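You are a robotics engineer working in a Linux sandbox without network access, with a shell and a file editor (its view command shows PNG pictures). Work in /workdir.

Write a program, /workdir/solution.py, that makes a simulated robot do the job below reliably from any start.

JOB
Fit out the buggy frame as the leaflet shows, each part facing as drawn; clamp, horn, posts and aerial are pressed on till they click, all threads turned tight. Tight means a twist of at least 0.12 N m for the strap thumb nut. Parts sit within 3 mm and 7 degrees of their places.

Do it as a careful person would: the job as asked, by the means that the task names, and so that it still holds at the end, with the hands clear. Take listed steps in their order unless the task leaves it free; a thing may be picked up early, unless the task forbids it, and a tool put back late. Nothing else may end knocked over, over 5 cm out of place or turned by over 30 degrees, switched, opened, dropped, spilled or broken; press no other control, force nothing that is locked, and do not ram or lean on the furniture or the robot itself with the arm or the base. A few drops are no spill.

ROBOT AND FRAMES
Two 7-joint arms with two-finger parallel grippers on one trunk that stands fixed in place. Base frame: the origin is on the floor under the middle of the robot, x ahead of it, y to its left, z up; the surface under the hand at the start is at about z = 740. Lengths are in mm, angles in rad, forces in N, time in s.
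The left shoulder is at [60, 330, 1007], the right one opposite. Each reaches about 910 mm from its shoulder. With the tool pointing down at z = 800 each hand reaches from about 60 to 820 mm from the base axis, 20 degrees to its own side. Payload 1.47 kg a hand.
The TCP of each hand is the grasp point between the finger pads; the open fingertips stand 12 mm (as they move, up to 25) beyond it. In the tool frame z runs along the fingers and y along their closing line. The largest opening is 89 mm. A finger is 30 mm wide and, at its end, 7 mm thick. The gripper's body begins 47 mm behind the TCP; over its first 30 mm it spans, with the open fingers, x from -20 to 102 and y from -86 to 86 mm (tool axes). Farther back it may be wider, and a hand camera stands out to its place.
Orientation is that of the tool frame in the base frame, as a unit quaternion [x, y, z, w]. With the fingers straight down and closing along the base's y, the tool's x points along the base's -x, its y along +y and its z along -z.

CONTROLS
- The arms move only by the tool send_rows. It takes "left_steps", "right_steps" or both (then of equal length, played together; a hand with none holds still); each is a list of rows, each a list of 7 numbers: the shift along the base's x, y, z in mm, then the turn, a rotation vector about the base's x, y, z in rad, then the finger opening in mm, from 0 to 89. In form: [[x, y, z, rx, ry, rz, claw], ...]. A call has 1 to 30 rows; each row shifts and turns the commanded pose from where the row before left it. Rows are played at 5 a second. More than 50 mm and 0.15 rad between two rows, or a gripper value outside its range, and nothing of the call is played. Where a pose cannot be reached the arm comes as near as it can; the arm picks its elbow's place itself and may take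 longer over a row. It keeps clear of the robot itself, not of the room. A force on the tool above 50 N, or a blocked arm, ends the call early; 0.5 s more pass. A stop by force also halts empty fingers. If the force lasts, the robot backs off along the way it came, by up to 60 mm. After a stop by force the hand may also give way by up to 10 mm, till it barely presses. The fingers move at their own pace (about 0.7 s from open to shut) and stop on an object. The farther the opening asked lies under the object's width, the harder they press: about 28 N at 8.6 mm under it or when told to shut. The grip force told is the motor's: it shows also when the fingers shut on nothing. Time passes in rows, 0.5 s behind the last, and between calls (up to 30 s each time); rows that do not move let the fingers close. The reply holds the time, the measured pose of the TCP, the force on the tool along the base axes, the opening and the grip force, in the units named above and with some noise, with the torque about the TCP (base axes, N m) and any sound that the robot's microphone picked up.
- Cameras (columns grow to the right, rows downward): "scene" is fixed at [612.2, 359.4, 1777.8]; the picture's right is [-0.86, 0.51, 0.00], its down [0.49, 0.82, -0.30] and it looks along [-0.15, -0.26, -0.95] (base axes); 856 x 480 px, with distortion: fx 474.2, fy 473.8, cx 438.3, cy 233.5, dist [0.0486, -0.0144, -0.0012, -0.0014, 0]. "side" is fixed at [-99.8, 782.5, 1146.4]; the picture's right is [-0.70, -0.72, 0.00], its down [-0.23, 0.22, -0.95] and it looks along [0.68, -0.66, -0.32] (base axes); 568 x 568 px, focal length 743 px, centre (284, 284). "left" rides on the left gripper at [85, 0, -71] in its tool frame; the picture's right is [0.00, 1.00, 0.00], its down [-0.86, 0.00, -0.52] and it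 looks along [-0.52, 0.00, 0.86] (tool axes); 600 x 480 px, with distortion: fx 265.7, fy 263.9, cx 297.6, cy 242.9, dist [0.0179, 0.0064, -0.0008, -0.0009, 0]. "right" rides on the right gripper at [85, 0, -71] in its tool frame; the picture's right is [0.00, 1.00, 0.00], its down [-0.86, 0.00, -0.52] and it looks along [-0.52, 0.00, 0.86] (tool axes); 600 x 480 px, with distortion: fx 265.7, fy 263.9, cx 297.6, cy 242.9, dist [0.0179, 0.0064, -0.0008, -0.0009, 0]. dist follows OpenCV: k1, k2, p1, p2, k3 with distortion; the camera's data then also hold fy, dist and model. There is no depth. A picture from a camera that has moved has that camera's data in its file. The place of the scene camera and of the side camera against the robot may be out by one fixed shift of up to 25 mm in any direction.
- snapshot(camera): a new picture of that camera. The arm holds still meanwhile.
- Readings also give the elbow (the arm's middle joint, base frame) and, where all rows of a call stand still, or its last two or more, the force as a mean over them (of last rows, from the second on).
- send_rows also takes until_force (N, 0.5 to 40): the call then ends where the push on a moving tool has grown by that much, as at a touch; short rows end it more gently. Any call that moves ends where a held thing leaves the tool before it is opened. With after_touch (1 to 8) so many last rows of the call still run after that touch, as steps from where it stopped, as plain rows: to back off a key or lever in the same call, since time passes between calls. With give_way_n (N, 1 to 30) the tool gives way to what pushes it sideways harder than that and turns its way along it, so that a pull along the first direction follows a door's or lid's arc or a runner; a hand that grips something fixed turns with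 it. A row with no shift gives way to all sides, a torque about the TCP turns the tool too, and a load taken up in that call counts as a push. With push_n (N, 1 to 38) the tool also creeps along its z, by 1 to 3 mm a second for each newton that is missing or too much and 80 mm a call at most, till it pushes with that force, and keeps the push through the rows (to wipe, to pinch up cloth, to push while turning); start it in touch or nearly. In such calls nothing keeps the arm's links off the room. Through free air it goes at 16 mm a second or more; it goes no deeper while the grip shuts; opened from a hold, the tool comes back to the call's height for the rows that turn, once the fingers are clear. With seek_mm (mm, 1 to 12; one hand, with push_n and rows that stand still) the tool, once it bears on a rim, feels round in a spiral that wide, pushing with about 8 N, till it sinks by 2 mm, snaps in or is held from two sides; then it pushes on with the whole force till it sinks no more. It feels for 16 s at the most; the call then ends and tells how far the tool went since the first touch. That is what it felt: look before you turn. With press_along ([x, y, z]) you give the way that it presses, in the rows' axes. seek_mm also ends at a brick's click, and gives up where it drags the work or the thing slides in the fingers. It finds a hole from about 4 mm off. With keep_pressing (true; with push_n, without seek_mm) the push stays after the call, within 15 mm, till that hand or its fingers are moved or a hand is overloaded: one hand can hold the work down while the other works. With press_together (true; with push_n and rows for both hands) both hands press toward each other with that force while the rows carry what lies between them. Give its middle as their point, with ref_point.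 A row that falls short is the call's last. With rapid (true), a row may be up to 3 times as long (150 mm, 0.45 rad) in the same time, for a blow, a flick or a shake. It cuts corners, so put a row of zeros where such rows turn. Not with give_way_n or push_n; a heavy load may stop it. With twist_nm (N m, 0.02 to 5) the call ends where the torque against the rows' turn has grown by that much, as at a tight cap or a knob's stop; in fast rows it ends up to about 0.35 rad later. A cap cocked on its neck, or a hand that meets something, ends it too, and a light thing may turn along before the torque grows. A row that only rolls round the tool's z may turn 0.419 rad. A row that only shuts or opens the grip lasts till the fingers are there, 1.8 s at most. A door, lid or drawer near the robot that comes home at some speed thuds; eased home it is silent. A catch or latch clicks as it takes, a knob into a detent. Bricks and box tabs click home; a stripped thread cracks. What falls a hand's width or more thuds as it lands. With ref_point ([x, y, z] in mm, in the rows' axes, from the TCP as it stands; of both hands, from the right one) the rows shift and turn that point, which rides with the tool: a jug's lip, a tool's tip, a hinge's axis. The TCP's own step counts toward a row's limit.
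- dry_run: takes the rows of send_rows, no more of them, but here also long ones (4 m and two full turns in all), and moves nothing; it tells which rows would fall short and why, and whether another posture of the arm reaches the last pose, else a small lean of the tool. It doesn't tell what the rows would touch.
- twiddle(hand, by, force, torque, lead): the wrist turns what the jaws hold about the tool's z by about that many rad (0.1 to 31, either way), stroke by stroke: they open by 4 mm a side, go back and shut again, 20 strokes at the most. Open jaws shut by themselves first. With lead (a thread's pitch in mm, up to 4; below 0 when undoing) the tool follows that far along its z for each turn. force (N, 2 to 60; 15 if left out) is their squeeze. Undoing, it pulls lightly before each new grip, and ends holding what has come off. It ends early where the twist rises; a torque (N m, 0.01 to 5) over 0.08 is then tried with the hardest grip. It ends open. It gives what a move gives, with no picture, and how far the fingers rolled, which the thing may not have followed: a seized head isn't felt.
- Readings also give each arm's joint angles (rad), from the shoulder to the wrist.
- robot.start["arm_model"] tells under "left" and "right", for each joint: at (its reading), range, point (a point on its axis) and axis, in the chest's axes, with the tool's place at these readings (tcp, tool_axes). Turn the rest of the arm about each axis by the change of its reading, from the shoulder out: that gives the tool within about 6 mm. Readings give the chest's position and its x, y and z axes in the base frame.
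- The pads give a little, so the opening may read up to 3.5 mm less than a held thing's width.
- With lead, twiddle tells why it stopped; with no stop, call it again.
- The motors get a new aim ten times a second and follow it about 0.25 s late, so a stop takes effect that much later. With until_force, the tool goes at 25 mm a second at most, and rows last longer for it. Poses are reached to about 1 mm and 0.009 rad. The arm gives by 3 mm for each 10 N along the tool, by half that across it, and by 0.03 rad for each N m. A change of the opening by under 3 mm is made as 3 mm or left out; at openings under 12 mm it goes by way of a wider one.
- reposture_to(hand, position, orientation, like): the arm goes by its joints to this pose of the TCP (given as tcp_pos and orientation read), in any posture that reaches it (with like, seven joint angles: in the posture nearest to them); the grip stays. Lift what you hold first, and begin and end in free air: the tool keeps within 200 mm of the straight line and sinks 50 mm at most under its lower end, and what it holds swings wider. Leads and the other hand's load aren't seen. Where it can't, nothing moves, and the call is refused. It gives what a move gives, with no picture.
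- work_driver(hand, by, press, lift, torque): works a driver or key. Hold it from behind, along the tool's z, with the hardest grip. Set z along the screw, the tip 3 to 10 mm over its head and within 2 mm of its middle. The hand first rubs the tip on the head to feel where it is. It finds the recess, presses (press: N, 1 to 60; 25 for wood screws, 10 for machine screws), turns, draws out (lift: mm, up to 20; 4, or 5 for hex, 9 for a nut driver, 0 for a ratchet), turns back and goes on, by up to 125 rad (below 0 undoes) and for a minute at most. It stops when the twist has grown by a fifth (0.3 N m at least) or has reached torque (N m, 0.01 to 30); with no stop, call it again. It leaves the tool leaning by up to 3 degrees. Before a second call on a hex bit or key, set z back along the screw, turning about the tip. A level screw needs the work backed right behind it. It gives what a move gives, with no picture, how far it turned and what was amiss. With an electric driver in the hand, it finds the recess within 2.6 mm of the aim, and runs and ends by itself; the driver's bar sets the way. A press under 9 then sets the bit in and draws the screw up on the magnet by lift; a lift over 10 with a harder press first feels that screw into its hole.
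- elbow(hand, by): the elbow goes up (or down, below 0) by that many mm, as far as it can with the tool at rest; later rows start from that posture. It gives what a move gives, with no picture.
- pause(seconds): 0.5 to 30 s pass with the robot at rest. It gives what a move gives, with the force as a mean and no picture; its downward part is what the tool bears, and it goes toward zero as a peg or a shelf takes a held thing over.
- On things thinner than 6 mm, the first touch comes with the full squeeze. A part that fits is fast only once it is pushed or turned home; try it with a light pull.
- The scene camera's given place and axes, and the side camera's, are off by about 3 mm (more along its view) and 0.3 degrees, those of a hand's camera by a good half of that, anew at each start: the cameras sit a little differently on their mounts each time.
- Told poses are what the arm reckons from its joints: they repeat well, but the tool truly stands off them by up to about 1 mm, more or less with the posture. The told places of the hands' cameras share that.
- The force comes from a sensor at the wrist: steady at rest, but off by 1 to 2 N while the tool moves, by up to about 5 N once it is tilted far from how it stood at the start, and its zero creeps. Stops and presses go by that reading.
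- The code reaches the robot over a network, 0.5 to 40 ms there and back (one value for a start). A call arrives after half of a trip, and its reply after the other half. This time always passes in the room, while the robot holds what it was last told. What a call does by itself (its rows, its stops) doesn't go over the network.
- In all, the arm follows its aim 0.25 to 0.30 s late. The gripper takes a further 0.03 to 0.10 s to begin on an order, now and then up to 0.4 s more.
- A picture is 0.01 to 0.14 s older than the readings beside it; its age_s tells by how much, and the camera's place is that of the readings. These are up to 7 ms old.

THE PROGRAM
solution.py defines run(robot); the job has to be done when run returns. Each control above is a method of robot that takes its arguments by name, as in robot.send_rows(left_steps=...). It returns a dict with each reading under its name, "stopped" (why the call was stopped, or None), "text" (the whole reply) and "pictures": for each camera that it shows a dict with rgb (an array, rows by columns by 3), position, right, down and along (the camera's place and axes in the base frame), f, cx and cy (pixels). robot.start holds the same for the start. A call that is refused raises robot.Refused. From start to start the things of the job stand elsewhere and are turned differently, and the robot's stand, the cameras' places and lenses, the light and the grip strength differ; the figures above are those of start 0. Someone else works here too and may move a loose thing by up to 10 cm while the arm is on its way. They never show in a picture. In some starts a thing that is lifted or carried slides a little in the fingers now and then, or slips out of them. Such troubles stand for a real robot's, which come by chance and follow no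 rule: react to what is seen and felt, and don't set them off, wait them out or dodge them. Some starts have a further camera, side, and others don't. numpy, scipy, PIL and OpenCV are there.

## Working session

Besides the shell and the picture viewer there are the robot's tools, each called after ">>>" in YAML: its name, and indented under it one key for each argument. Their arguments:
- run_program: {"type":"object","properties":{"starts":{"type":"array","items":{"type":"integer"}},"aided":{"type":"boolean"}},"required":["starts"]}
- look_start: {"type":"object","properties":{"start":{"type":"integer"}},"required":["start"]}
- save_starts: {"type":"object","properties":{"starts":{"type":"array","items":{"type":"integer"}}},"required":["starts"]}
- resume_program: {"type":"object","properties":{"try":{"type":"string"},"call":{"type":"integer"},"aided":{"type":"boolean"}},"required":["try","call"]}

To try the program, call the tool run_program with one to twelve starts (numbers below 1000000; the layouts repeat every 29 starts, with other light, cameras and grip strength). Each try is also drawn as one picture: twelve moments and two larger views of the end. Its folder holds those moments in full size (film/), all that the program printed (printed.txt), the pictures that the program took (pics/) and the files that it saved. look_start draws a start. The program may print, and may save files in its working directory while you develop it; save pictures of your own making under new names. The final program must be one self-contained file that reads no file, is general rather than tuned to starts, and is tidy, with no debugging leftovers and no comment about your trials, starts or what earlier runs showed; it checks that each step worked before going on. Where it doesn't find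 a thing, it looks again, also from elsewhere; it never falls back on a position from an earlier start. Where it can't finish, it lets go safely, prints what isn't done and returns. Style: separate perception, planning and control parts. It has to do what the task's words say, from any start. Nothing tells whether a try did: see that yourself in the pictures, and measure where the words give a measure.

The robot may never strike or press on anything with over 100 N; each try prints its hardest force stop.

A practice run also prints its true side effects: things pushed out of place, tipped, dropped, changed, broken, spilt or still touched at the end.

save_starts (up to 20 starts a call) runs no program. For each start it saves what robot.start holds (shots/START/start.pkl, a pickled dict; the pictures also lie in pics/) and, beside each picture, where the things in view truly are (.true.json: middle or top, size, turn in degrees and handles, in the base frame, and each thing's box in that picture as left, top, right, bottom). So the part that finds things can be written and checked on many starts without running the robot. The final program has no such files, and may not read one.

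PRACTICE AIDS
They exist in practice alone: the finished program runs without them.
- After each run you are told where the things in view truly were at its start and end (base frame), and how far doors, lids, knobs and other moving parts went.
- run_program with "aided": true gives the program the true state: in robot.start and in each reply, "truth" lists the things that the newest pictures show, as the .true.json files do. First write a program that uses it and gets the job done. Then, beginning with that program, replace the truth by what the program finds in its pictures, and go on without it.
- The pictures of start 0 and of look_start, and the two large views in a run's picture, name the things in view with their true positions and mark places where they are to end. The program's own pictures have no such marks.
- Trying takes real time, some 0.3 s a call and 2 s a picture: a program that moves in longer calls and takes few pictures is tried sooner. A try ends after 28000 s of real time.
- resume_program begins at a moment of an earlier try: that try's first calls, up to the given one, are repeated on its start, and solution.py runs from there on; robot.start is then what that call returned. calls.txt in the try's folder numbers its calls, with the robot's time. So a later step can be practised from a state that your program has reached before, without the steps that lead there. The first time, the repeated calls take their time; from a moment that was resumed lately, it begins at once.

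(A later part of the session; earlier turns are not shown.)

```bash
cd /workdir; ls dev dev/src; cat dev/src/f_control*
```

```text
dev:
__pycache__
ba.py
both.sh
build.sh
dims.py
ed.py
ends.py
ex.py
exp1.py
f_control_old.txt
final_v1.py
final_v2.py
geo.py
hook.py
joint.py
last_dev_build.py
leaf.py
lg.sh
lib.py
m.py
mont.py
offl.py
ortho.py
par.py
show.py
src
src_before_v2
strip.py
t1.py
t2.py
t3.py
t_199.py
t_217.py
t_217b.py
t_217c.py
t_217d.py
t_all.py
t_conf.py
t_drift.py
t_finger.py
t_flip.py
t_flip2.py
t_frame.py
t_hand.py
t_held.py
t_leaf.py
t_look.py
t_map.py
t_motor.py
t_pack.py
t_plan.py
t_refit.py
t_rests.py
t_round.py
t_slides.py
t_state.py
t_stock.py
t_why.py
x_drop.py
x_dry.py
x_press.py
x_short.py
x_slip.py
x_undo.py

dev/src:
a_geometry.py
b_models.py
c_vision.py
d_search.py
e_planning.py
f_control.py


# ======================================================================================
# Control
# ======================================================================================

TABLE = 740.0
TIGHT = 0.18  # N m, the twist that the thumb nuts are turned to
PITCH = 1.0   # mm, of their thread
RUN_DOWN = 27  # rad that a started nut turns at least before it bears on the strap
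PRESS = 40    # N, the most that a clicking part is pushed with
SETTLE = 8    # N, a push that a part does not yet slide in the fingers under
# Where a part is tried round its seat if it does not go in at once.
SPOTS = [1.1 * np.array([i + j / 2, 0.9 * j, 0]) for i in range(-3, 4) for j in range(-3, 4)]


class Mishap(Exception):
    """A move or a check went wrong; the step can be tried anew."""


# A picture that the reckoning cannot cope with is dealt with like a mishap.
TROUBLES = (Mishap, ArithmeticError, LookupError, ValueError, cv2.error)


class Hand:
    """One arm with its gripper and camera."""

    def __init__(self, robot, side):
        self.robot, self.side = robot, side
        self.out = 1 if side == "left" else -1
        self.arm, self.camera = Arm(robot.start, side), Camera()
        self.thing = self.hold = self.width = None  # what it holds, its pose in the tool's axes, its width
        self.anchor = None                          # that pose as it was gripped, or last seen to have moved
        self.square = False                         # whether that grip is good for seating the thing
        self.parked = self.clicked = False
        self.claw = 89.0
        self.read(robot.start)

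    def read(self, reply):
        self.reply = reply
        orientation = Rotation.from_quat(reply[self.side + "_orientation"])
        self.tool = pose(reply[self.side + "_tcp_pos"], orientation.as_matrix())
        self.angles = np.array(reply[self.side + "_joint angles"])
        self.opening = reply[self.side + "_opening"]
        self.load = reply[self.side + "_contact_force"][2]
        self.clicked |= any(sound in str(reply.get("heard")) for sound in ("snap", "click"))
        if self.thing:
            self.thing.place = self.tool @ self.hold

    def order(self, control, **arguments):
        """Uses one of the robot's controls; tells why it stopped early, if it did."""
        try:
            self.read(getattr(self.robot, control)(**arguments))
        except self.robot.Refused as refusal:
            raise Mishap(f"the robot refused: {refusal}") from refusal
        return self.reply["stopped"]

    @property
    def slipped(self):
        """Whether the fingers have shut much farther than on the thing that they should hold."""
        return self.thing is not None and self.opening < self.width - min(6, self.width / 2)

    def rows(self, tools):
        return [[*(b[:3, 3] - a[:3, 3]), *rotvec_of(b[:3, :3] @ a[:3, :3].T), self.claw]
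                for a, b in zip([self.tool] + tools, tools)]

    def can_follow(self, tools):
        """Whether the robot reckons that the arm gets through these poses."""
        rows = self.rows(tools[::-1][::len(tools) // 30 + 1][::-1])
        try:
            return "fall short" not in self.robot.dry_run(**{self.side + "_steps": rows})["text"]
        except self.robot.Refused:
            return False

    def play(self, tools, claw=None, **options):
        """Goes through poses of the tool, one for each row; tells why it stopped early, if it did."""
        self.claw = self.claw if claw is None else float(np.clip(claw, 0, 89))
        self.parked = False
        rows = self.rows(tools)
        for first in range(0, len(rows), 30):
            stopped = self.order("send_rows", **{self.side + "_steps": rows[first:first + 30]}, **options)
            if self.slipped:
                raise Mishap(f"the {self.thing.name} slipped")
            if stopped:
                return stopped
        return None

    def follow(self, tools, claw=None):
        """Goes through poses in free air and comes to rest at the last one."""
        stopped = self.play(tools + tools[-1:], claw)
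        if stopped:
            raise Mishap(f"the {self.side} hand was {stopped}")
        if np.linalg.norm(self.tool[:3, 3] - tools[-1][:3, 3]) > 6 or angle_between(self.tool, tools[-1]) > 0.06:
            note("short", tools[-1][:3, 3].round(), tools[-1][:3, 2].round(2), self.tool[:3, 3].round(), round(angle_between(self.tool, tools[-1]), 2), self.angles.round(2), brief(self.reply))  # DEV
            raise Mishap(f"the {self.side} hand fell short")

    def go(self, goal, claw=None, step=30):
        self.follow(between(self.tool, goal, step=step) or [goal], claw)

    def feel(self, goal, force, step):
        """Goes to a pose till it touches; tells whether it did."""
        return bool(self.play(between(self.tool, goal, step=step) or [goal], until_force=force))

    def hover(self, goal):
        """Goes to a pose close by, and corrects what the joints' friction leaves."""
        for _ in range(3):
            self.go(goal)
            if np.linalg.norm(self.tool[:2, 3] - goal[:2, 3]) < 0.35:
                break

    def press(self, force, depth):
        """Presses down from a touch till just after a click, with that force at most and no deeper than depth.

        The arm gives outward under such a load, so the aim leans inward, and any drift is steered out.
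        """
        start = aim = self.tool[:3, 3]
        unloaded, down = self.load, 0.17 * unit((self.arm.shoulder - start) * (1, 1, 0)) - Z
        for _ in range(16):
            last = self.clicked
            step = (3 if self.load < unloaded + 30 else 1.5) * down + (start - self.tool[:3, 3]) * (0.7, 0.7, 0)
            aim = aim + step
            if self.play([shifted(self.tool, step)] * 2):
                return
            note(f"({self.load:.0f}N {self.tool[2, 3] - start[2]:.1f}{' click' * self.clicked})", end=" ")  # DEV
            if last or self.load > unloaded + force or self.tool[2, 3] < start[2] - depth:
                break
        note("press", (self.tool[:3, 3] - start).round(1), self.reply[self.side + "_contact_force"], self.clicked)  # DEV
        self.play([shifted(self.tool, share * (self.tool[:3, 3] - aim)) for share in (0.4, 0.8, 1, 1)])

    def start_thread(self):
        """Gives the held nut its first turn under a light push; tells by a light pull whether it has taken."""
        pushing, axis = shifted(self.tool, -2.5 * Z), self.thing.middle
        turns = [turned(pushing, -angle * Z, axis) for angle in np.linspace(0, 2.5, 20)]
        self.play(turns + [shifted(turns[-1], 2.1 * Z)] * 2)
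        resting, unloaded = self.tool, self.load
        self.play([shifted(resting, 3 * Z)] * 3)
        taken = self.load < unloaded - 2
        note("pull", taken, round(self.load - unloaded, 1), (self.tool[:3, 3] - resting[:3, 3]).round(1), (resting[:3, 3] - pushing[:3, 3] - 2.5 * Z).round(1))  # DEV
        if taken:
            self.play([shifted(self.tool, -3 * Z)] * 2)
        return taken

    def grip(self, claw):
        self.play([self.tool] * 2, claw)

    def still_holds(self):
        """Shuts the fingers anew on the held thing; tells whether it is still between them."""
        self.order("send_rows", **{self.side + "_steps": [[0] * 7] * 2})
        note("still", self.opening, end=" ")  # DEV
        if self.opening < self.width - 3.5:
            self.width, self.square = self.opening + 1, False
        return self.opening > 1.5

    def look(self):
        picture = self.robot.snapshot(camera=self.side)["pictures"][self.side]
        return View(picture, self.camera, self.tool, self.opening)

    def raise_elbow(self):
        if 0.5 < abs(self.angles[2]) < np.pi - 0.5:
            self.order("elbow", hand=self.side, by=150)


class Lookout:
    """Takes the hands about, and keeps the scene up to date with their cameras."""

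    # Where the left hand looks from at first: place, yaw and lean. The right one mirrors it.
    SURVEY = [((340, 130, 980), 0, 0), ((340, 390, 980), 0.6, 0), ((540, 300, 1000), 1.57, 0),
              ((540, 50, 1000), 1.57, 0), ((590, 130, 1040), 3.14, 0.42), ((590, 400, 1040), 3.14, 0.42)]

    def __init__(self, robot):
        self.robot = robot
        self.hands = {side: Hand(robot, side) for side in ("left", "right")}
        self.scene = None

    @property
    def holder(self):
        return next((hand for hand in self.hands.values() if hand.thing), None)

    def travel(self, hand, goal, claw=None):
        for other in self.hands.values():
            if other is not hand:
                self.park(other)
        self.move(hand, goal, claw)

    def route(self, hand, goal, claw=None):
        """The best way to a pose, and whether the arm can follow it."""
        if self.scene is None:
            winding = hand.arm.winding(hand.tool, hand.angles, goal, hand.arm.solve(goal[None])[0][0])
            return between(hand.tool, goal, winding) or [goal], True
        load = few_points(hand.thing.kind.shape, hand.hold, 150) if hand.thing else None
        openings = [hand.opening] if claw is None or abs(claw - hand.opening) < 3 else [hand.opening, claw]
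        choices = ways(hand.arm, hand.tool, hand.angles, goal, openings, load, Terrain(self.scene, hand.thing))
        best = next(choices)
        good = next(filter(hand.can_follow, itertools.chain([best], itertools.islice(choices, 14))), None)
        note(*["route", good is not None] * (good is not best), end=" " * (good is not best))  # DEV
        return good or best, good is not None

    def unwind(self, hand):
        """Takes a hand high up before its shoulder, and the arm into its usual posture."""
        x, y, _ = hand.tool[:3, 3]
        high = tool_pose((np.clip(x, 380, 480), hand.out * max(hand.out * y, 80), 1020), lean_and_yaw(hand.tool)[1])
        hand.play(self.route(hand, high)[0])
        if hand.tool[2, 3] > 900:
            with contextlib.suppress(Mishap):
                hand.order("reposture_to", hand=hand.side, position=list(high[:3, 3]),
                           orientation=list(Rotation.from_matrix(high[:3, :3]).as_quat()),
                           like=list(hand.arm.solve(high[None])[0][0]))
        note("unwound", hand.angles.round(2), brief(hand.reply))  # DEV

    def move(self, hand, goal, claw=None):
        hand.raise_elbow()
        tools, good = self.route(hand, goal, claw)
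        if not good or (abs(hand.angles[2]) > 1.4 and not hand.thing):
            self.unwind(hand)
            tools, _ = self.route(hand, goal, claw)
        try:
            hand.follow(tools, claw)
        except Mishap:
            if not hand.slipped:
                hand.arm.barred.append(goal)
            raise

    def park(self, hand):
        if not hand.parked:
            yaw = hand.out * np.clip(hand.out * lean_and_yaw(hand.tool)[1], 0.7, 3.0)
            self.move(hand, tool_pose(PARK * (1, hand.out, 1), yaw))
            hand.parked = True

    def survey(self):
        """Looks the table over with both hands and finds the things on it; again, from elsewhere, if need be."""
        views = []
        for aside in (0, 40, 80):
            for hand in self.hands.values():
                own = []
                for (x, y, z), yaw, lean in self.SURVEY:
                    self.travel(hand, tool_pose((x, (y + aside) * hand.out, z), yaw * hand.out, -lean * Y), 89)
                    own.append(hand.look())
                hand.camera.calibrate(own)
                views += own
            self.scene = Scene(views, TABLE)
            self.scene.take_stock(views)
            if self.scene.named("frame"):
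                return
        raise Mishap("the frame is not found")

    def look_at(self, point, distance, earlier=()):
        """A view of a point, if a hand can get one; a hand that holds something keeps the turn."""
        hands = [self.holder] if self.holder else self.hands.values()
        for farther in (0, 60):
            hand, tool = vantage(hands, Terrain(self.scene, hands[0].thing if self.holder else None), point,
                                 distance + farther, [view.eye for view in earlier])
            if hand:
                self.travel(hand, tool, None if hand.thing else 89)
                return [hand.look()]
        return []

    def look_twice(self, point):
        """Two close views of a point, from different sides."""
        views = self.look_at(point, 170)
        return views + self.look_at(point, 170, views)

    def sightings(self, name):
        """What may be a missing thing: at and round where it was lost, then round the frame, the faint ones last."""
        scene = self.scene
        middle = np.r_[scene.named("frame")[0].middle[:2], scene.level]
        lost = [np.r_[place[:2], scene.level] for place in scene.lost.get(name, [])]
        points = [middle + (x, y, 0) for x in (-220, -30, 160) for y in (-350, -120, 110, 340)]
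        points.sort(key=lambda point: np.linalg.norm(point - (lost or [middle])[-1]))
        region = ROUGH.grown(scene.top, 24) * ROUGH.around(middle, 540) * (scene.unknown < scene.level + 60)
        region *= np.abs(ROUGH.centres[..., 1] - middle[1]) < 470
        for place in lost:
            if sum(np.linalg.norm(place - other) < 15 for other in lost) > 2:
                region *= 1 - ROUGH.around(place, 25)
        haunts, scene.haunts = scene.haunts, []
        for thing, place in itertools.product(haunts, lost[-1:]):
            if thing.name == name and (region * ROUGH.around(place, 25))[ROUGH.index(thing.middle)]:
                yield thing
        views, faint = [], []
        for point, clear in [(point, 0.35) for point in 3 * lost[-1:]] + [(point, 0.5) for point in points]:
            views = views[-2:] + self.look_at(point, 250, views[-2:])
            if views:
                scene.review(views[-1], point)
                for thing in scene.spot([name], views[-1:], region * ROUGH.around(point, 220), 0.35, usual=False):
                    if thing.score > clear:
                        region *= 1 - ROUGH.around(thing.middle, 12)
                        yield thing
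                    else:
                        faint.append(thing)
        for thing in sorted(faint, key=lambda thing: -thing.score):
            if region[ROUGH.index(thing.middle)]:
< truncated lines 365-495 >
...e else hand.opening + 1, leg.square
                if not leg.square:  # the fingers have drawn it to their middle
                    hand.hold[1, 3] -= carry(hand.hold, thing.kind.shape.middle)[1]
                hand.anchor = hand.hold
                return hand, unloaded
            hand.grip(wide)
        note("missed by", (hand.tool[:3, 3] - goal[:3, 3]).round(1))  # DEV
        self.shunned.append(goal)
        self.scene.forget(thing)
        hand.go(hand.tool @ pose(-60 * Z))
        raise Mishap(f"the fingers missed the {thing.name}")

    def pick(self, thing, leg):
        """Grips a thing, lifts it and measures how it is held."""
        hand, unloaded = self.grasp(thing, leg)
        gripping = hand.tool
        hand.go(shifted(gripping, 16 * Z), step=6)
        note(f"weight {unloaded - hand.load:.1f}", end=" ")  # DEV
        if unloaded - hand.load > thing.kind.weight + 2:
            self.shunned.append(gripping)
            hand.go(gripping, step=6)
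            self.let_go(hand)
            self.check_frame(hand.look(), thing.middle, 3)
            raise Mishap(f"something else comes up with the {thing.name}")
        hand.go(shifted(gripping, 45 * Z))
        self.check_hold(hand, hand.look())

    def let_go(self, hand):
        """Opens a little till the thing is at rest, then as far as there is room, and backs off."""
        room = Terrain(self.scene, hand.thing).room(hand.tool, hand.width)
        hand.thing = None
        hand.play([hand.tool] * 6, hand.width + 3)
        if room > RELEASE:
            hand.grip(hand.width + room)
        hand.play([hand.tool @ pose(-back * Z) for back in (5, 15, 35, 60, 60)])

    def put(self, hand, target):
        """Sets the held thing down on the table."""
        self.travel(hand, shifted(target, 30 * Z) @ inverse(hand.hold))
        view = hand.look()
        self.scene.review(view, hand.thing.middle, hand.thing)
        self.check_hold(hand, view)
        goal = target @ inverse(hand.hold)
        if not hand.feel(shifted(goal, 6 * Z), 5, 4):
            hand.feel(shifted(goal, -2 * Z), 3, 1)
        note("put", (hand.tool[:3, 3] - goal[:3, 3]).round(1))  # DEV
        self.let_go(hand)

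    def put_aside(self, hand, target):
        """Sets the held thing down on the table, and looks how it came to rest."""
        thing = hand.thing
        self.put(hand, target)
        self.scene.forget(thing)
        views = self.look_twice(thing.middle)
        for found in self.scene.find([thing.name], views, ROUGH.around(thing.middle, 50), 0.55, usual=False):
            self.scene.refit(found, views)
            self.scene.lost[thing.name].pop()
            note("rests", round(found.score, 2), found.place[2, :3].round(2), true_places(self, found))  # DEV


class Job(Handler):
    """Fits the parts one after the other."""

    def aim(self, hand, step, variant, play):
        """Measures the frame and the held thing in one view; gives the tool's pose that seats the thing."""
        view = hand.look()
        if not self.check_frame(view, self.scene.seat(step)[:3, 3], play) and play > 1:
            self.find_frame()
            raise Mishap("the frame is not where it was")
        self.check_hold(hand, view)
        return self.scene.seat(step) @ variant @ inverse(hand.hold)

    def align(self, hand, step, variant):
        """Brings the held thing right over its seat; gives the tool's pose that seats it."""
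        self.travel(hand, shifted(self.scene.seat(step) @ variant, (step.entry + 25) * Z) @ inverse(hand.hold))
        goal = self.aim(hand, step, variant, 3)
        for _ in range(3):
            hand.go(shifted(goal, (step.entry + 4) * Z))
            goal = self.aim(hand, step, variant, 0.5)
            if np.linalg.norm(hand.tool[:2, 3] - goal[:2, 3]) < 0.8 and angle_between(hand.tool, goal) < 0.02:
                break
        return goal

    @staticmethod
    def probe(hand, step, goal):
        """Lowers the held thing at its seat, and then round it, till it sinks in; tells whether it did."""
        sunk = {None: 3, "click": 0.65 * step.entry, "thread": step.entry - 0.7}[step.fastening]
        spots = np.array(SPOTS) @ turn(Z * lean_and_yaw(goal)[1]).T
        least, best = np.inf, np.zeros(3)
        for _ in range(13):
            number = np.argmin(np.linalg.norm(spots - best, axis=1) + 0.5 * np.linalg.norm(spots, axis=1))
            spot, spots = spots[number], np.delete(spots, number, 0)
            hand.hover(shifted(goal, spot + (step.entry + 3) * Z))
            note("over", (hand.tool[:2, 3] - goal[:2, 3]).round(1), end=" ")  # DEV
            hand.feel(shifted(goal, spot - 8 * Z), 3.5, 1.5)
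            if sunk < hand.tool[2, 3] - goal[2, 3] < step.entry - 0.5:  # it is partly in, and may only rub
                note("rubs", round(hand.tool[2, 3] - goal[2, 3], 1), end=" ")  # DEV
                hand.feel(shifted(hand.tool, -8 * Z), 4, 1.5)
            height = hand.tool[2, 3] - goal[2, 3]
            note("down", (hand.tool[:3, 3] - goal[:3, 3]).round(1))  # DEV
            if height < sunk or hand.clicked:
                return True
            if height > step.entry + 2.2:  # it meets the rim too early, so it has slid down in the fingers
                hand.hold = inverse(hand.tool) @ shifted(hand.thing.place, (step.entry - height - 1) * Z)
                hand.anchor = hand.hold
                break
            if height < least - 0.6:
                least, best = height, spot
            hand.go(shifted(hand.tool, (step.entry + 3 - height) * Z), step=6)
        return False

    def lower(self, hand, step, variant):
        """Lowers the held thing into its seat; gives the tool's pose that would have it home."""
        for _ in range(2):
            if step.fastening == "thread":  # the wrist needs room for the nut's first turn
                wrist = hand.arm.solve((self.scene.seat(step) @ variant @ inverse(hand.hold))[None])[0][0, 6]
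                variant = variant @ flat_pose(0, 0, 0, max(wrist - 0.2, 0))
            goal = self.align(hand, step, variant)
            if self.probe(hand, step, goal) and (step.fastening != "thread" or hand.start_thread()):
                return goal
            hand.go(shifted(hand.tool, 15 * Z), step=6)
        hand.square = False
        self.shunned.append(goal)
        raise Mishap(f"the {step.name} does not go into its seat")

    def tighten(self, hand, step):
        """Turns the nut in the fingers down its stud; tells whether it went all the way and is tight."""
        nut, rolled = hand.thing, 0.0
        hand.thing, hand.claw = None, hand.width + 8
        for _ in range(5):
            stopped = hand.order("twiddle", hand=hand.side, by=31, force=15, torque=TIGHT, lead=PITCH)
            note("twiddled", (hand.tool[:3, 3] - self.scene.seat(step)[:3, 3]).round(1), brief(hand.reply))  # DEV
            rolled += hand.reply["fingers rolled"]
            if "torque" in str(stopped) and rolled > RUN_DOWN:
                hand.thing = nut
                self.let_go(hand)
                return True
            self.check_frame(hand.look(), nut.middle, 2)
            nut.place = self.scene.seat(step)
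            hand.feel(tool_pose(nut.place[:3, 3] + (fingertip(hand.width) + 2.2) * Z,
                                lean_and_yaw(hand.tool)[1]), 4, 1.5)
        for _ in range(4):  # it binds: take it off again
            stopped = hand.order("twiddle", hand=hand.side, by=-31, force=15, torque=2 * TIGHT, lead=-PITCH)
            note("undone", (hand.tool[:3, 3] - self.scene.seat(step)[:3, 3]).round(1), hand.opening, brief(hand.reply))  # DEV
            if hand.opening < hand.width + 2:
                hand.thing, hand.claw, hand.square = nut, 0, False
                hand.go(shifted(hand.tool, 30 * Z), step=6)
                break
        return False

    def press_crown(self, hand, step):
        """Presses a part home with the tips of the shut fingers."""
        tool = over_crown(hand.arm, hand.angles, carry(self.scene.seat(step), step.crown))
        self.travel(hand, shifted(tool, 35 * Z), 0)
        hand.hover(shifted(tool, (step.entry + 3) * Z))
        hand.feel(shifted(tool, -3 * Z), 3, 1.5)
        note("on crown", (hand.tool[:3, 3] - tool[:3, 3]).round(1))  # DEV
        hand.press(PRESS, 6)
        hand.play([shifted(hand.tool, rise * Z) for rise in (10, 25, 40)])
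        hand.grip(60)

    def confirm(self, views, thing, step, height=0.0):
        """Measures a thing that was let go on its seat, so high over it; tells whether it sits right.

        A part that is yet to be pressed home may lean.
        """
        self.check_frame(views[0], thing.middle, 3)
        seat = shifted(self.scene.seat(step), height * Z)
        for least in (0.5, 0.0):
            thing.place = seat
            seen = self.scene.refit(thing, views)
            off, lean, twist = thing.misfit(seat)
            note_fit("seated", Fit(thing.place, thing.score * seen), seat, thing.middle); note(true_places(self, thing))  # DEV
            if seen and thing.score > least and off < 2.2 and twist < 0.075 and lean < (0.2 if step.crown else 0.08):
                return True
            if least:
                views = views + self.look_at(thing.middle, 170, views)
        if not seen:
            self.lose(thing, views)
        return False

    def seat(self, hand, target, step):
        """Sets the held thing into its seat and makes it fast."""
        thing, hand.clicked = hand.thing, False
        goal = self.lower(hand, step, inverse(self.scene.seat(step)) @ target)
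        if step.fastening == "thread":
            done = self.tighten(hand, step)
        elif step.crown:
            hand.press(SETTLE, step.entry)
            height = np.clip(hand.tool[2, 3] - goal[2, 3], 1, 3)
            self.let_go(hand)
            if not hand.clicked and self.confirm([hand.look()], thing, step, height):
                self.press_crown(hand, step)
            done = hand.clicked
        elif step.fastening == "click":
            hand.press(PRESS, 9)
            if not hand.clicked:  # it may only stand on the pin, and would fall
                hand.square = False
                self.shunned.append(goal)
                hand.go(shifted(hand.tool, 15 * Z), step=6)
                raise Mishap(f"the {thing.name} does not click")
            self.let_go(hand)
            done = True
        else:
            self.let_go(hand)
            done = self.confirm([hand.look()], thing, step)
        thing.seated = done
        if step.fastening:
            if done:
                thing.place = self.scene.seat(step)
            self.check_frame(hand.look(), thing.middle, 3)
            note(true_places(self, thing))  # DEV
        if not done:
            raise Mishap(f"the {thing.name} is not home")

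    def straighten(self, thing, step):
        """Sets a part upright that leans in its slot."""
        hand, _ = self.grasp(thing, self.approach(thing, step))
        goal = thing.nearest(self.scene.seat(step)) @ inverse(hand.hold)
        hand.play(between(hand.tool, shifted(goal, 1.5 * Z), step=1.5), until_force=6)
        hand.feel(shifted(goal, -2 * Z), 3, 1)
        self.let_go(hand)

    def advance(self, step):
        """Takes a step's part one leg on its way."""
        if self.holder:
            leg = self.plan(self.holder.thing, step)
        else:
            if all(thing.seated for thing in self.scene.named(step.name)):
                self.hunt(step.name)
            thing = min((thing for thing in self.scene.named(step.name) if not thing.seated),
                        key=lambda thing: np.linalg.norm(thing.middle - self.scene.seat(step)[:3, 3]))
            leg = self.approach(thing, step)
            self.scene.haunts = [Thing(thing.name, place) for place in (thing.place, self.scene.seat(step))]
            self.pick(thing, leg)
        if leg.last:
            self.seat(self.holder, leg.target, step)
        else:
            self.put_aside(self.holder, leg.target)

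    def fitted(self, step):
        """The thing that is in a step's seat, if there is one."""
        return next((thing for thing in self.scene.named(step.name)
                     if thing.seated and thing.misfit(self.scene.seat(step))[0] < 10), None)

    def recover(self, step, mishap):
        """Tells of a mishap, and gives up a thing that has left the fingers with it."""
        print(f"{step.name}: {mishap}")
        note(*[__import__("traceback").format_exc()] * (not isinstance(mishap, Mishap)), end="")  # DEV
        if (hand := self.holder) and not hand.still_holds():
            self.scene.forget(hand.thing)
            hand.thing = None

    def fit(self, step):
        """Takes a step's part to its seat, anew after each mishap."""
        self.shunned = []
        for hand in self.hands.values():
            hand.arm.barred = []
        for _ in range(18):
            try:
                self.advance(step)
            except TROUBLES as mishap:
                self.recover(step, mishap)
            if self.fitted(step):
                return
        raise Mishap(f"the {step.name} could not be fitted")

    def recheck(self, step):
        """Sees to it that a part which stands loosely in its slot has stayed upright."""
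        for _ in range(4):
            thing = self.fitted(step)
            try:
                views = self.look_at(thing.middle, 170)
                if not views or self.confirm(views, thing, step):
                    return
                self.straighten(thing, step)
                thing.place = self.scene.seat(step)
            except TROUBLES as mishap:
                thing.seated = False
                self.recover(step, mishap)
                self.fit(step)
        raise Mishap(f"the {step.name} does not stay upright")

    def withdraw(self):
        """Puts down what is still held, and takes both hands clear."""
        for _ in range(3):
            try:
                if hand := self.holder:
                    leg = Planner(self.hands, self.scene, hand.thing, grips="skew").plan()
                    if leg and hand.still_holds():
                        self.put(hand, leg.target)
                    hand.thing = None
                for hand in self.hands.values():
                    self.park(hand)
                return
            except TROUBLES as mishap:
                print(f"withdrawing: {mishap}")


def run(robot):
    job = Job(robot)
    tasks = [(job.fit, step) for step in STEPS] + [(job.recheck, step) for step in STEPS if step.name in STAYS]
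    try:
        job.survey()
        while tasks:
            task, step = tasks[0]
            task(step)
            tasks.pop(0)
    except TROUBLES as mishap:
        print(f"Giving up: {mishap}.")
    job.withdraw()
    undone = dict.fromkeys(step.name for _, step in tasks)
    print(f"Not done: {', '.join(undone)}." if undone else "All parts are fitted.")
```

```bash
cd /workdir; sed -n 278,425p dev/src/f_control.py
```

```text
        views, faint = [], []
        for point, clear in [(point, 0.35) for point in 3 * lost[-1:]] + [(point, 0.5) for point in points]:
            views = views[-2:] + self.look_at(point, 250, views[-2:])
            if views:
                scene.review(views[-1], point)
                for thing in scene.spot([name], views[-1:], region * ROUGH.around(point, 220), 0.35, usual=False):
                    if thing.score > clear:
                        region *= 1 - ROUGH.around(thing.middle, 12)
                        yield thing
                    else:
                        faint.append(thing)
        for thing in sorted(faint, key=lambda thing: -thing.score):
            if region[ROUGH.index(thing.middle)]:
                region *= 1 - ROUGH.around(thing.middle, 20)
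                yield thing

    def hunt(self, name):
        """Finds a missing thing: the first sighting that close views bear out, or else the likeliest one."""
        studied = []
        for thing in self.sightings(name):
            note("hunted", name, thing.middle.round(), round(thing.score, 2))  # DEV
            self.scene.things.append(thing)
            try:
                views = self.look_twice(thing.middle)
                studied += [thing] if views and self.scene.refit(thing, views) else []
            finally:
                self.scene.things.remove(thing)
            note("studied", thing in studied, round(thing.score, 2), true_places(self, thing))  # DEV
            if thing in studied and thing.score > 0.52:
                break
        if not studied:
            raise Mishap(f"the {name} is not found")
        self.scene.add([max(studied, key=lambda thing: thing.score)])

    def study(self, thing):
        """Fits a thing that may lean to two close views."""
        views = self.look_twice(thing.middle)
        before = thing.place  # DEV
        if views and not self.scene.refit(thing, views):
            self.lose(thing, views)
        note_fit("studied", Fit(thing.place, thing.score), before, thing.middle); note(true_places(self, thing))  # DEV

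    def lose(self, thing, views):
        """Gives up a thing's place, and looks for it in the views round there."""
        self.scene.forget(thing)
        self.scene.find([thing.name], views, ROUGH.around(thing.middle, 130), 0.6)
        raise Mishap(f"the {thing.name} is not where it was")

    def check_frame(self, view, near, play):
        """Brings the frame's pose up to date from a close view; tells whether that shows it."""
        frame = self.scene.named("frame")[0]
        fit = fit_pose(frame.kind.shape, frame.place, [view], play * np.array([1, 1, 0.2, 0.001, 0.001, 0.006]),
                       [view.gripper + self.scene.bodies(frame)], pivot=carry(inverse(frame.place), near),
                       reach=int(3 + 4 * play))
        note_fit("frame", fit, frame.place, near)  # DEV
        if fit.share > 0.3:
            self.scene.move_frame(fit.place)
        return fit.share > 0.3

    def find_frame(self):
        """Looks for the frame from high above."""
        frame = self.scene.named("frame")[0]
        found = search("frame", frame.kind.rests, self.look_at(frame.middle, 300), ROUGH.around(frame.middle, 170),
                       np.full(ROUGH.size, self.scene.level), [], 4)
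        if found and found[0].score > 0.3:
            note_fit("found frame", Fit(found[0].place, found[0].score), frame.place, frame.middle)  # DEV
            self.scene.move_frame(found[0].place)

    def check_hold(self, hand, view):
        """Measures how the held thing lies in the fingers, in which it may have slid down or tipped."""
        thing, pads = hand.thing, (fingertip(hand.opening) - 6) * Z
        fit = fit_held(Thing(thing.name, hand.tool @ hand.anchor), view, carry(hand.tool, pads),
                       self.scene.bodies(thing))
        note_fit("held", Fit(inverse(hand.tool) @ fit.place, fit.share), hand.hold, pads)  # DEV
        hold = inverse(hand.tool) @ fit.place
        tipped = angle_between(hold, hand.hold) > 0.2
        slid = np.linalg.norm(carry(hold @ inverse(hand.hold), pads) - pads) > 2.8
        if fit.share > 0.3:
            hand.hold, thing.place = hold, fit.place
            hand.anchor = hold if tipped or slid else hand.anchor
        note(true_places(self, thing))  # DEV
        if hand.square and (tipped or fit.share < 0.15):
            hand.square = False
            raise Mishap(f"the {thing.name} is no longer square in the fingers")
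        if fit.share > 0.3 and (tipped or slid):
            raise Mishap(f"the {thing.name} moved in the fingers")


class Handler(Lookout):
    """Picks things up and puts them down."""

    def __init__(self, robot):
        super().__init__(robot)
        self.shunned = []  # poses of the tool that went wrong with the present part

    def plan(self, thing, step):
        """The next leg for a thing, lying or held."""
        for grips in ("square", "skew", "cramped")[bool(self.holder and not self.holder.square):]:
            if leg := Planner(self.hands, self.scene, thing, step, self.shunned, grips).plan():
                return leg
        if not self.holder:
            self.scene.forget(thing)
        raise Mishap(f"there is no way to take the {thing.name} to its seat")

    def approach(self, thing, step):
        """Brings a hand over the thing and measures where that lies; gives the leg to go with it."""
        if self.scene.unsettled(thing):
            self.study(thing)
        leg = self.plan(thing, step)
        for _ in range(4):
            hand, before = self.hands[leg.side], thing.place
            over, terrain = leg.source @ leg.grip @ pose(-60 * Z), Terrain(self.scene, thing)
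            claws = np.minimum(leg.width + np.array([34, 24, PLAY, 6]), 89)
            self.travel(hand, over, next((c for c in claws if terrain.gaps(over[None], c) > 4), claws[-1]))
            view = hand.look()
            self.scene.review(view, thing.middle, thing)
            if not self.scene.refit(thing, [view]):
                self.lose(thing, [view])
            note_fit("lying", Fit(thing.place, thing.score), before, thing.middle); note(true_places(self, thing))  # DEV
            leg.source = thing.place @ inverse(before) @ leg.source
            if (np.linalg.norm(thing.place[:3, 3] - before[:3, 3]) < 12 and angle_between(thing.place, before) < 0.2
                    and Terrain(self.scene, thing).room(leg.source @ leg.grip, leg.width)):
                return leg
            leg = self.plan(thing, step)
        raise Mishap(f"no grip on the {thing.name} holds good")

    def grasp(self, thing, leg):
        """Goes down to a thing and grips it; gives the hand, and the load that it felt while empty."""
        hand, goal = self.hands[leg.side], leg.source @ leg.grip
        note(f"== {thing.name}: {leg.side} w{leg.width:.1f} last {leg.last} square {leg.square} cost {leg.cost:.1f} t={hand.reply['clock']}", [round(np.degrees(np.arccos(np.clip(-(p @ leg.grip)[2, 2], -1, 1)))) for p in (leg.source, leg.target)], end=" ")  # DEV
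        wide = leg.width + Terrain(self.scene, thing).room(goal, leg.width)
        hand.go(goal @ pose(-45 * Z), wide)
        unloaded = hand.load
        touched = hand.feel(goal, 4, 4)
        if np.linalg.norm(hand.tool[:3, 3] - goal[:3, 3]) < 3:
            if touched:
                hand.go(shifted(hand.tool, 0.8 * Z))
            hand.grip(0)
            note("grip", hand.opening, touched)  # DEV
            least = leg.width - min(4, leg.width / 2) if leg.square else 2
            if least < hand.opening < leg.width + 2.5:
                off = carry(inverse(hand.tool), goal[:3, 3]) * (1, 0, 1)
                hand.thing, hand.hold = thing, pose(off) @ inverse(leg.grip)
                hand.width, hand.square = leg.width if leg.square else hand.opening + 1, leg.square
                if not leg.square:  # the fingers have drawn it to their middle
                    hand.hold[1, 3] -= carry(hand.hold, thing.kind.shape.middle)[1]
                hand.anchor = hand.hold
                return hand, unloaded
```

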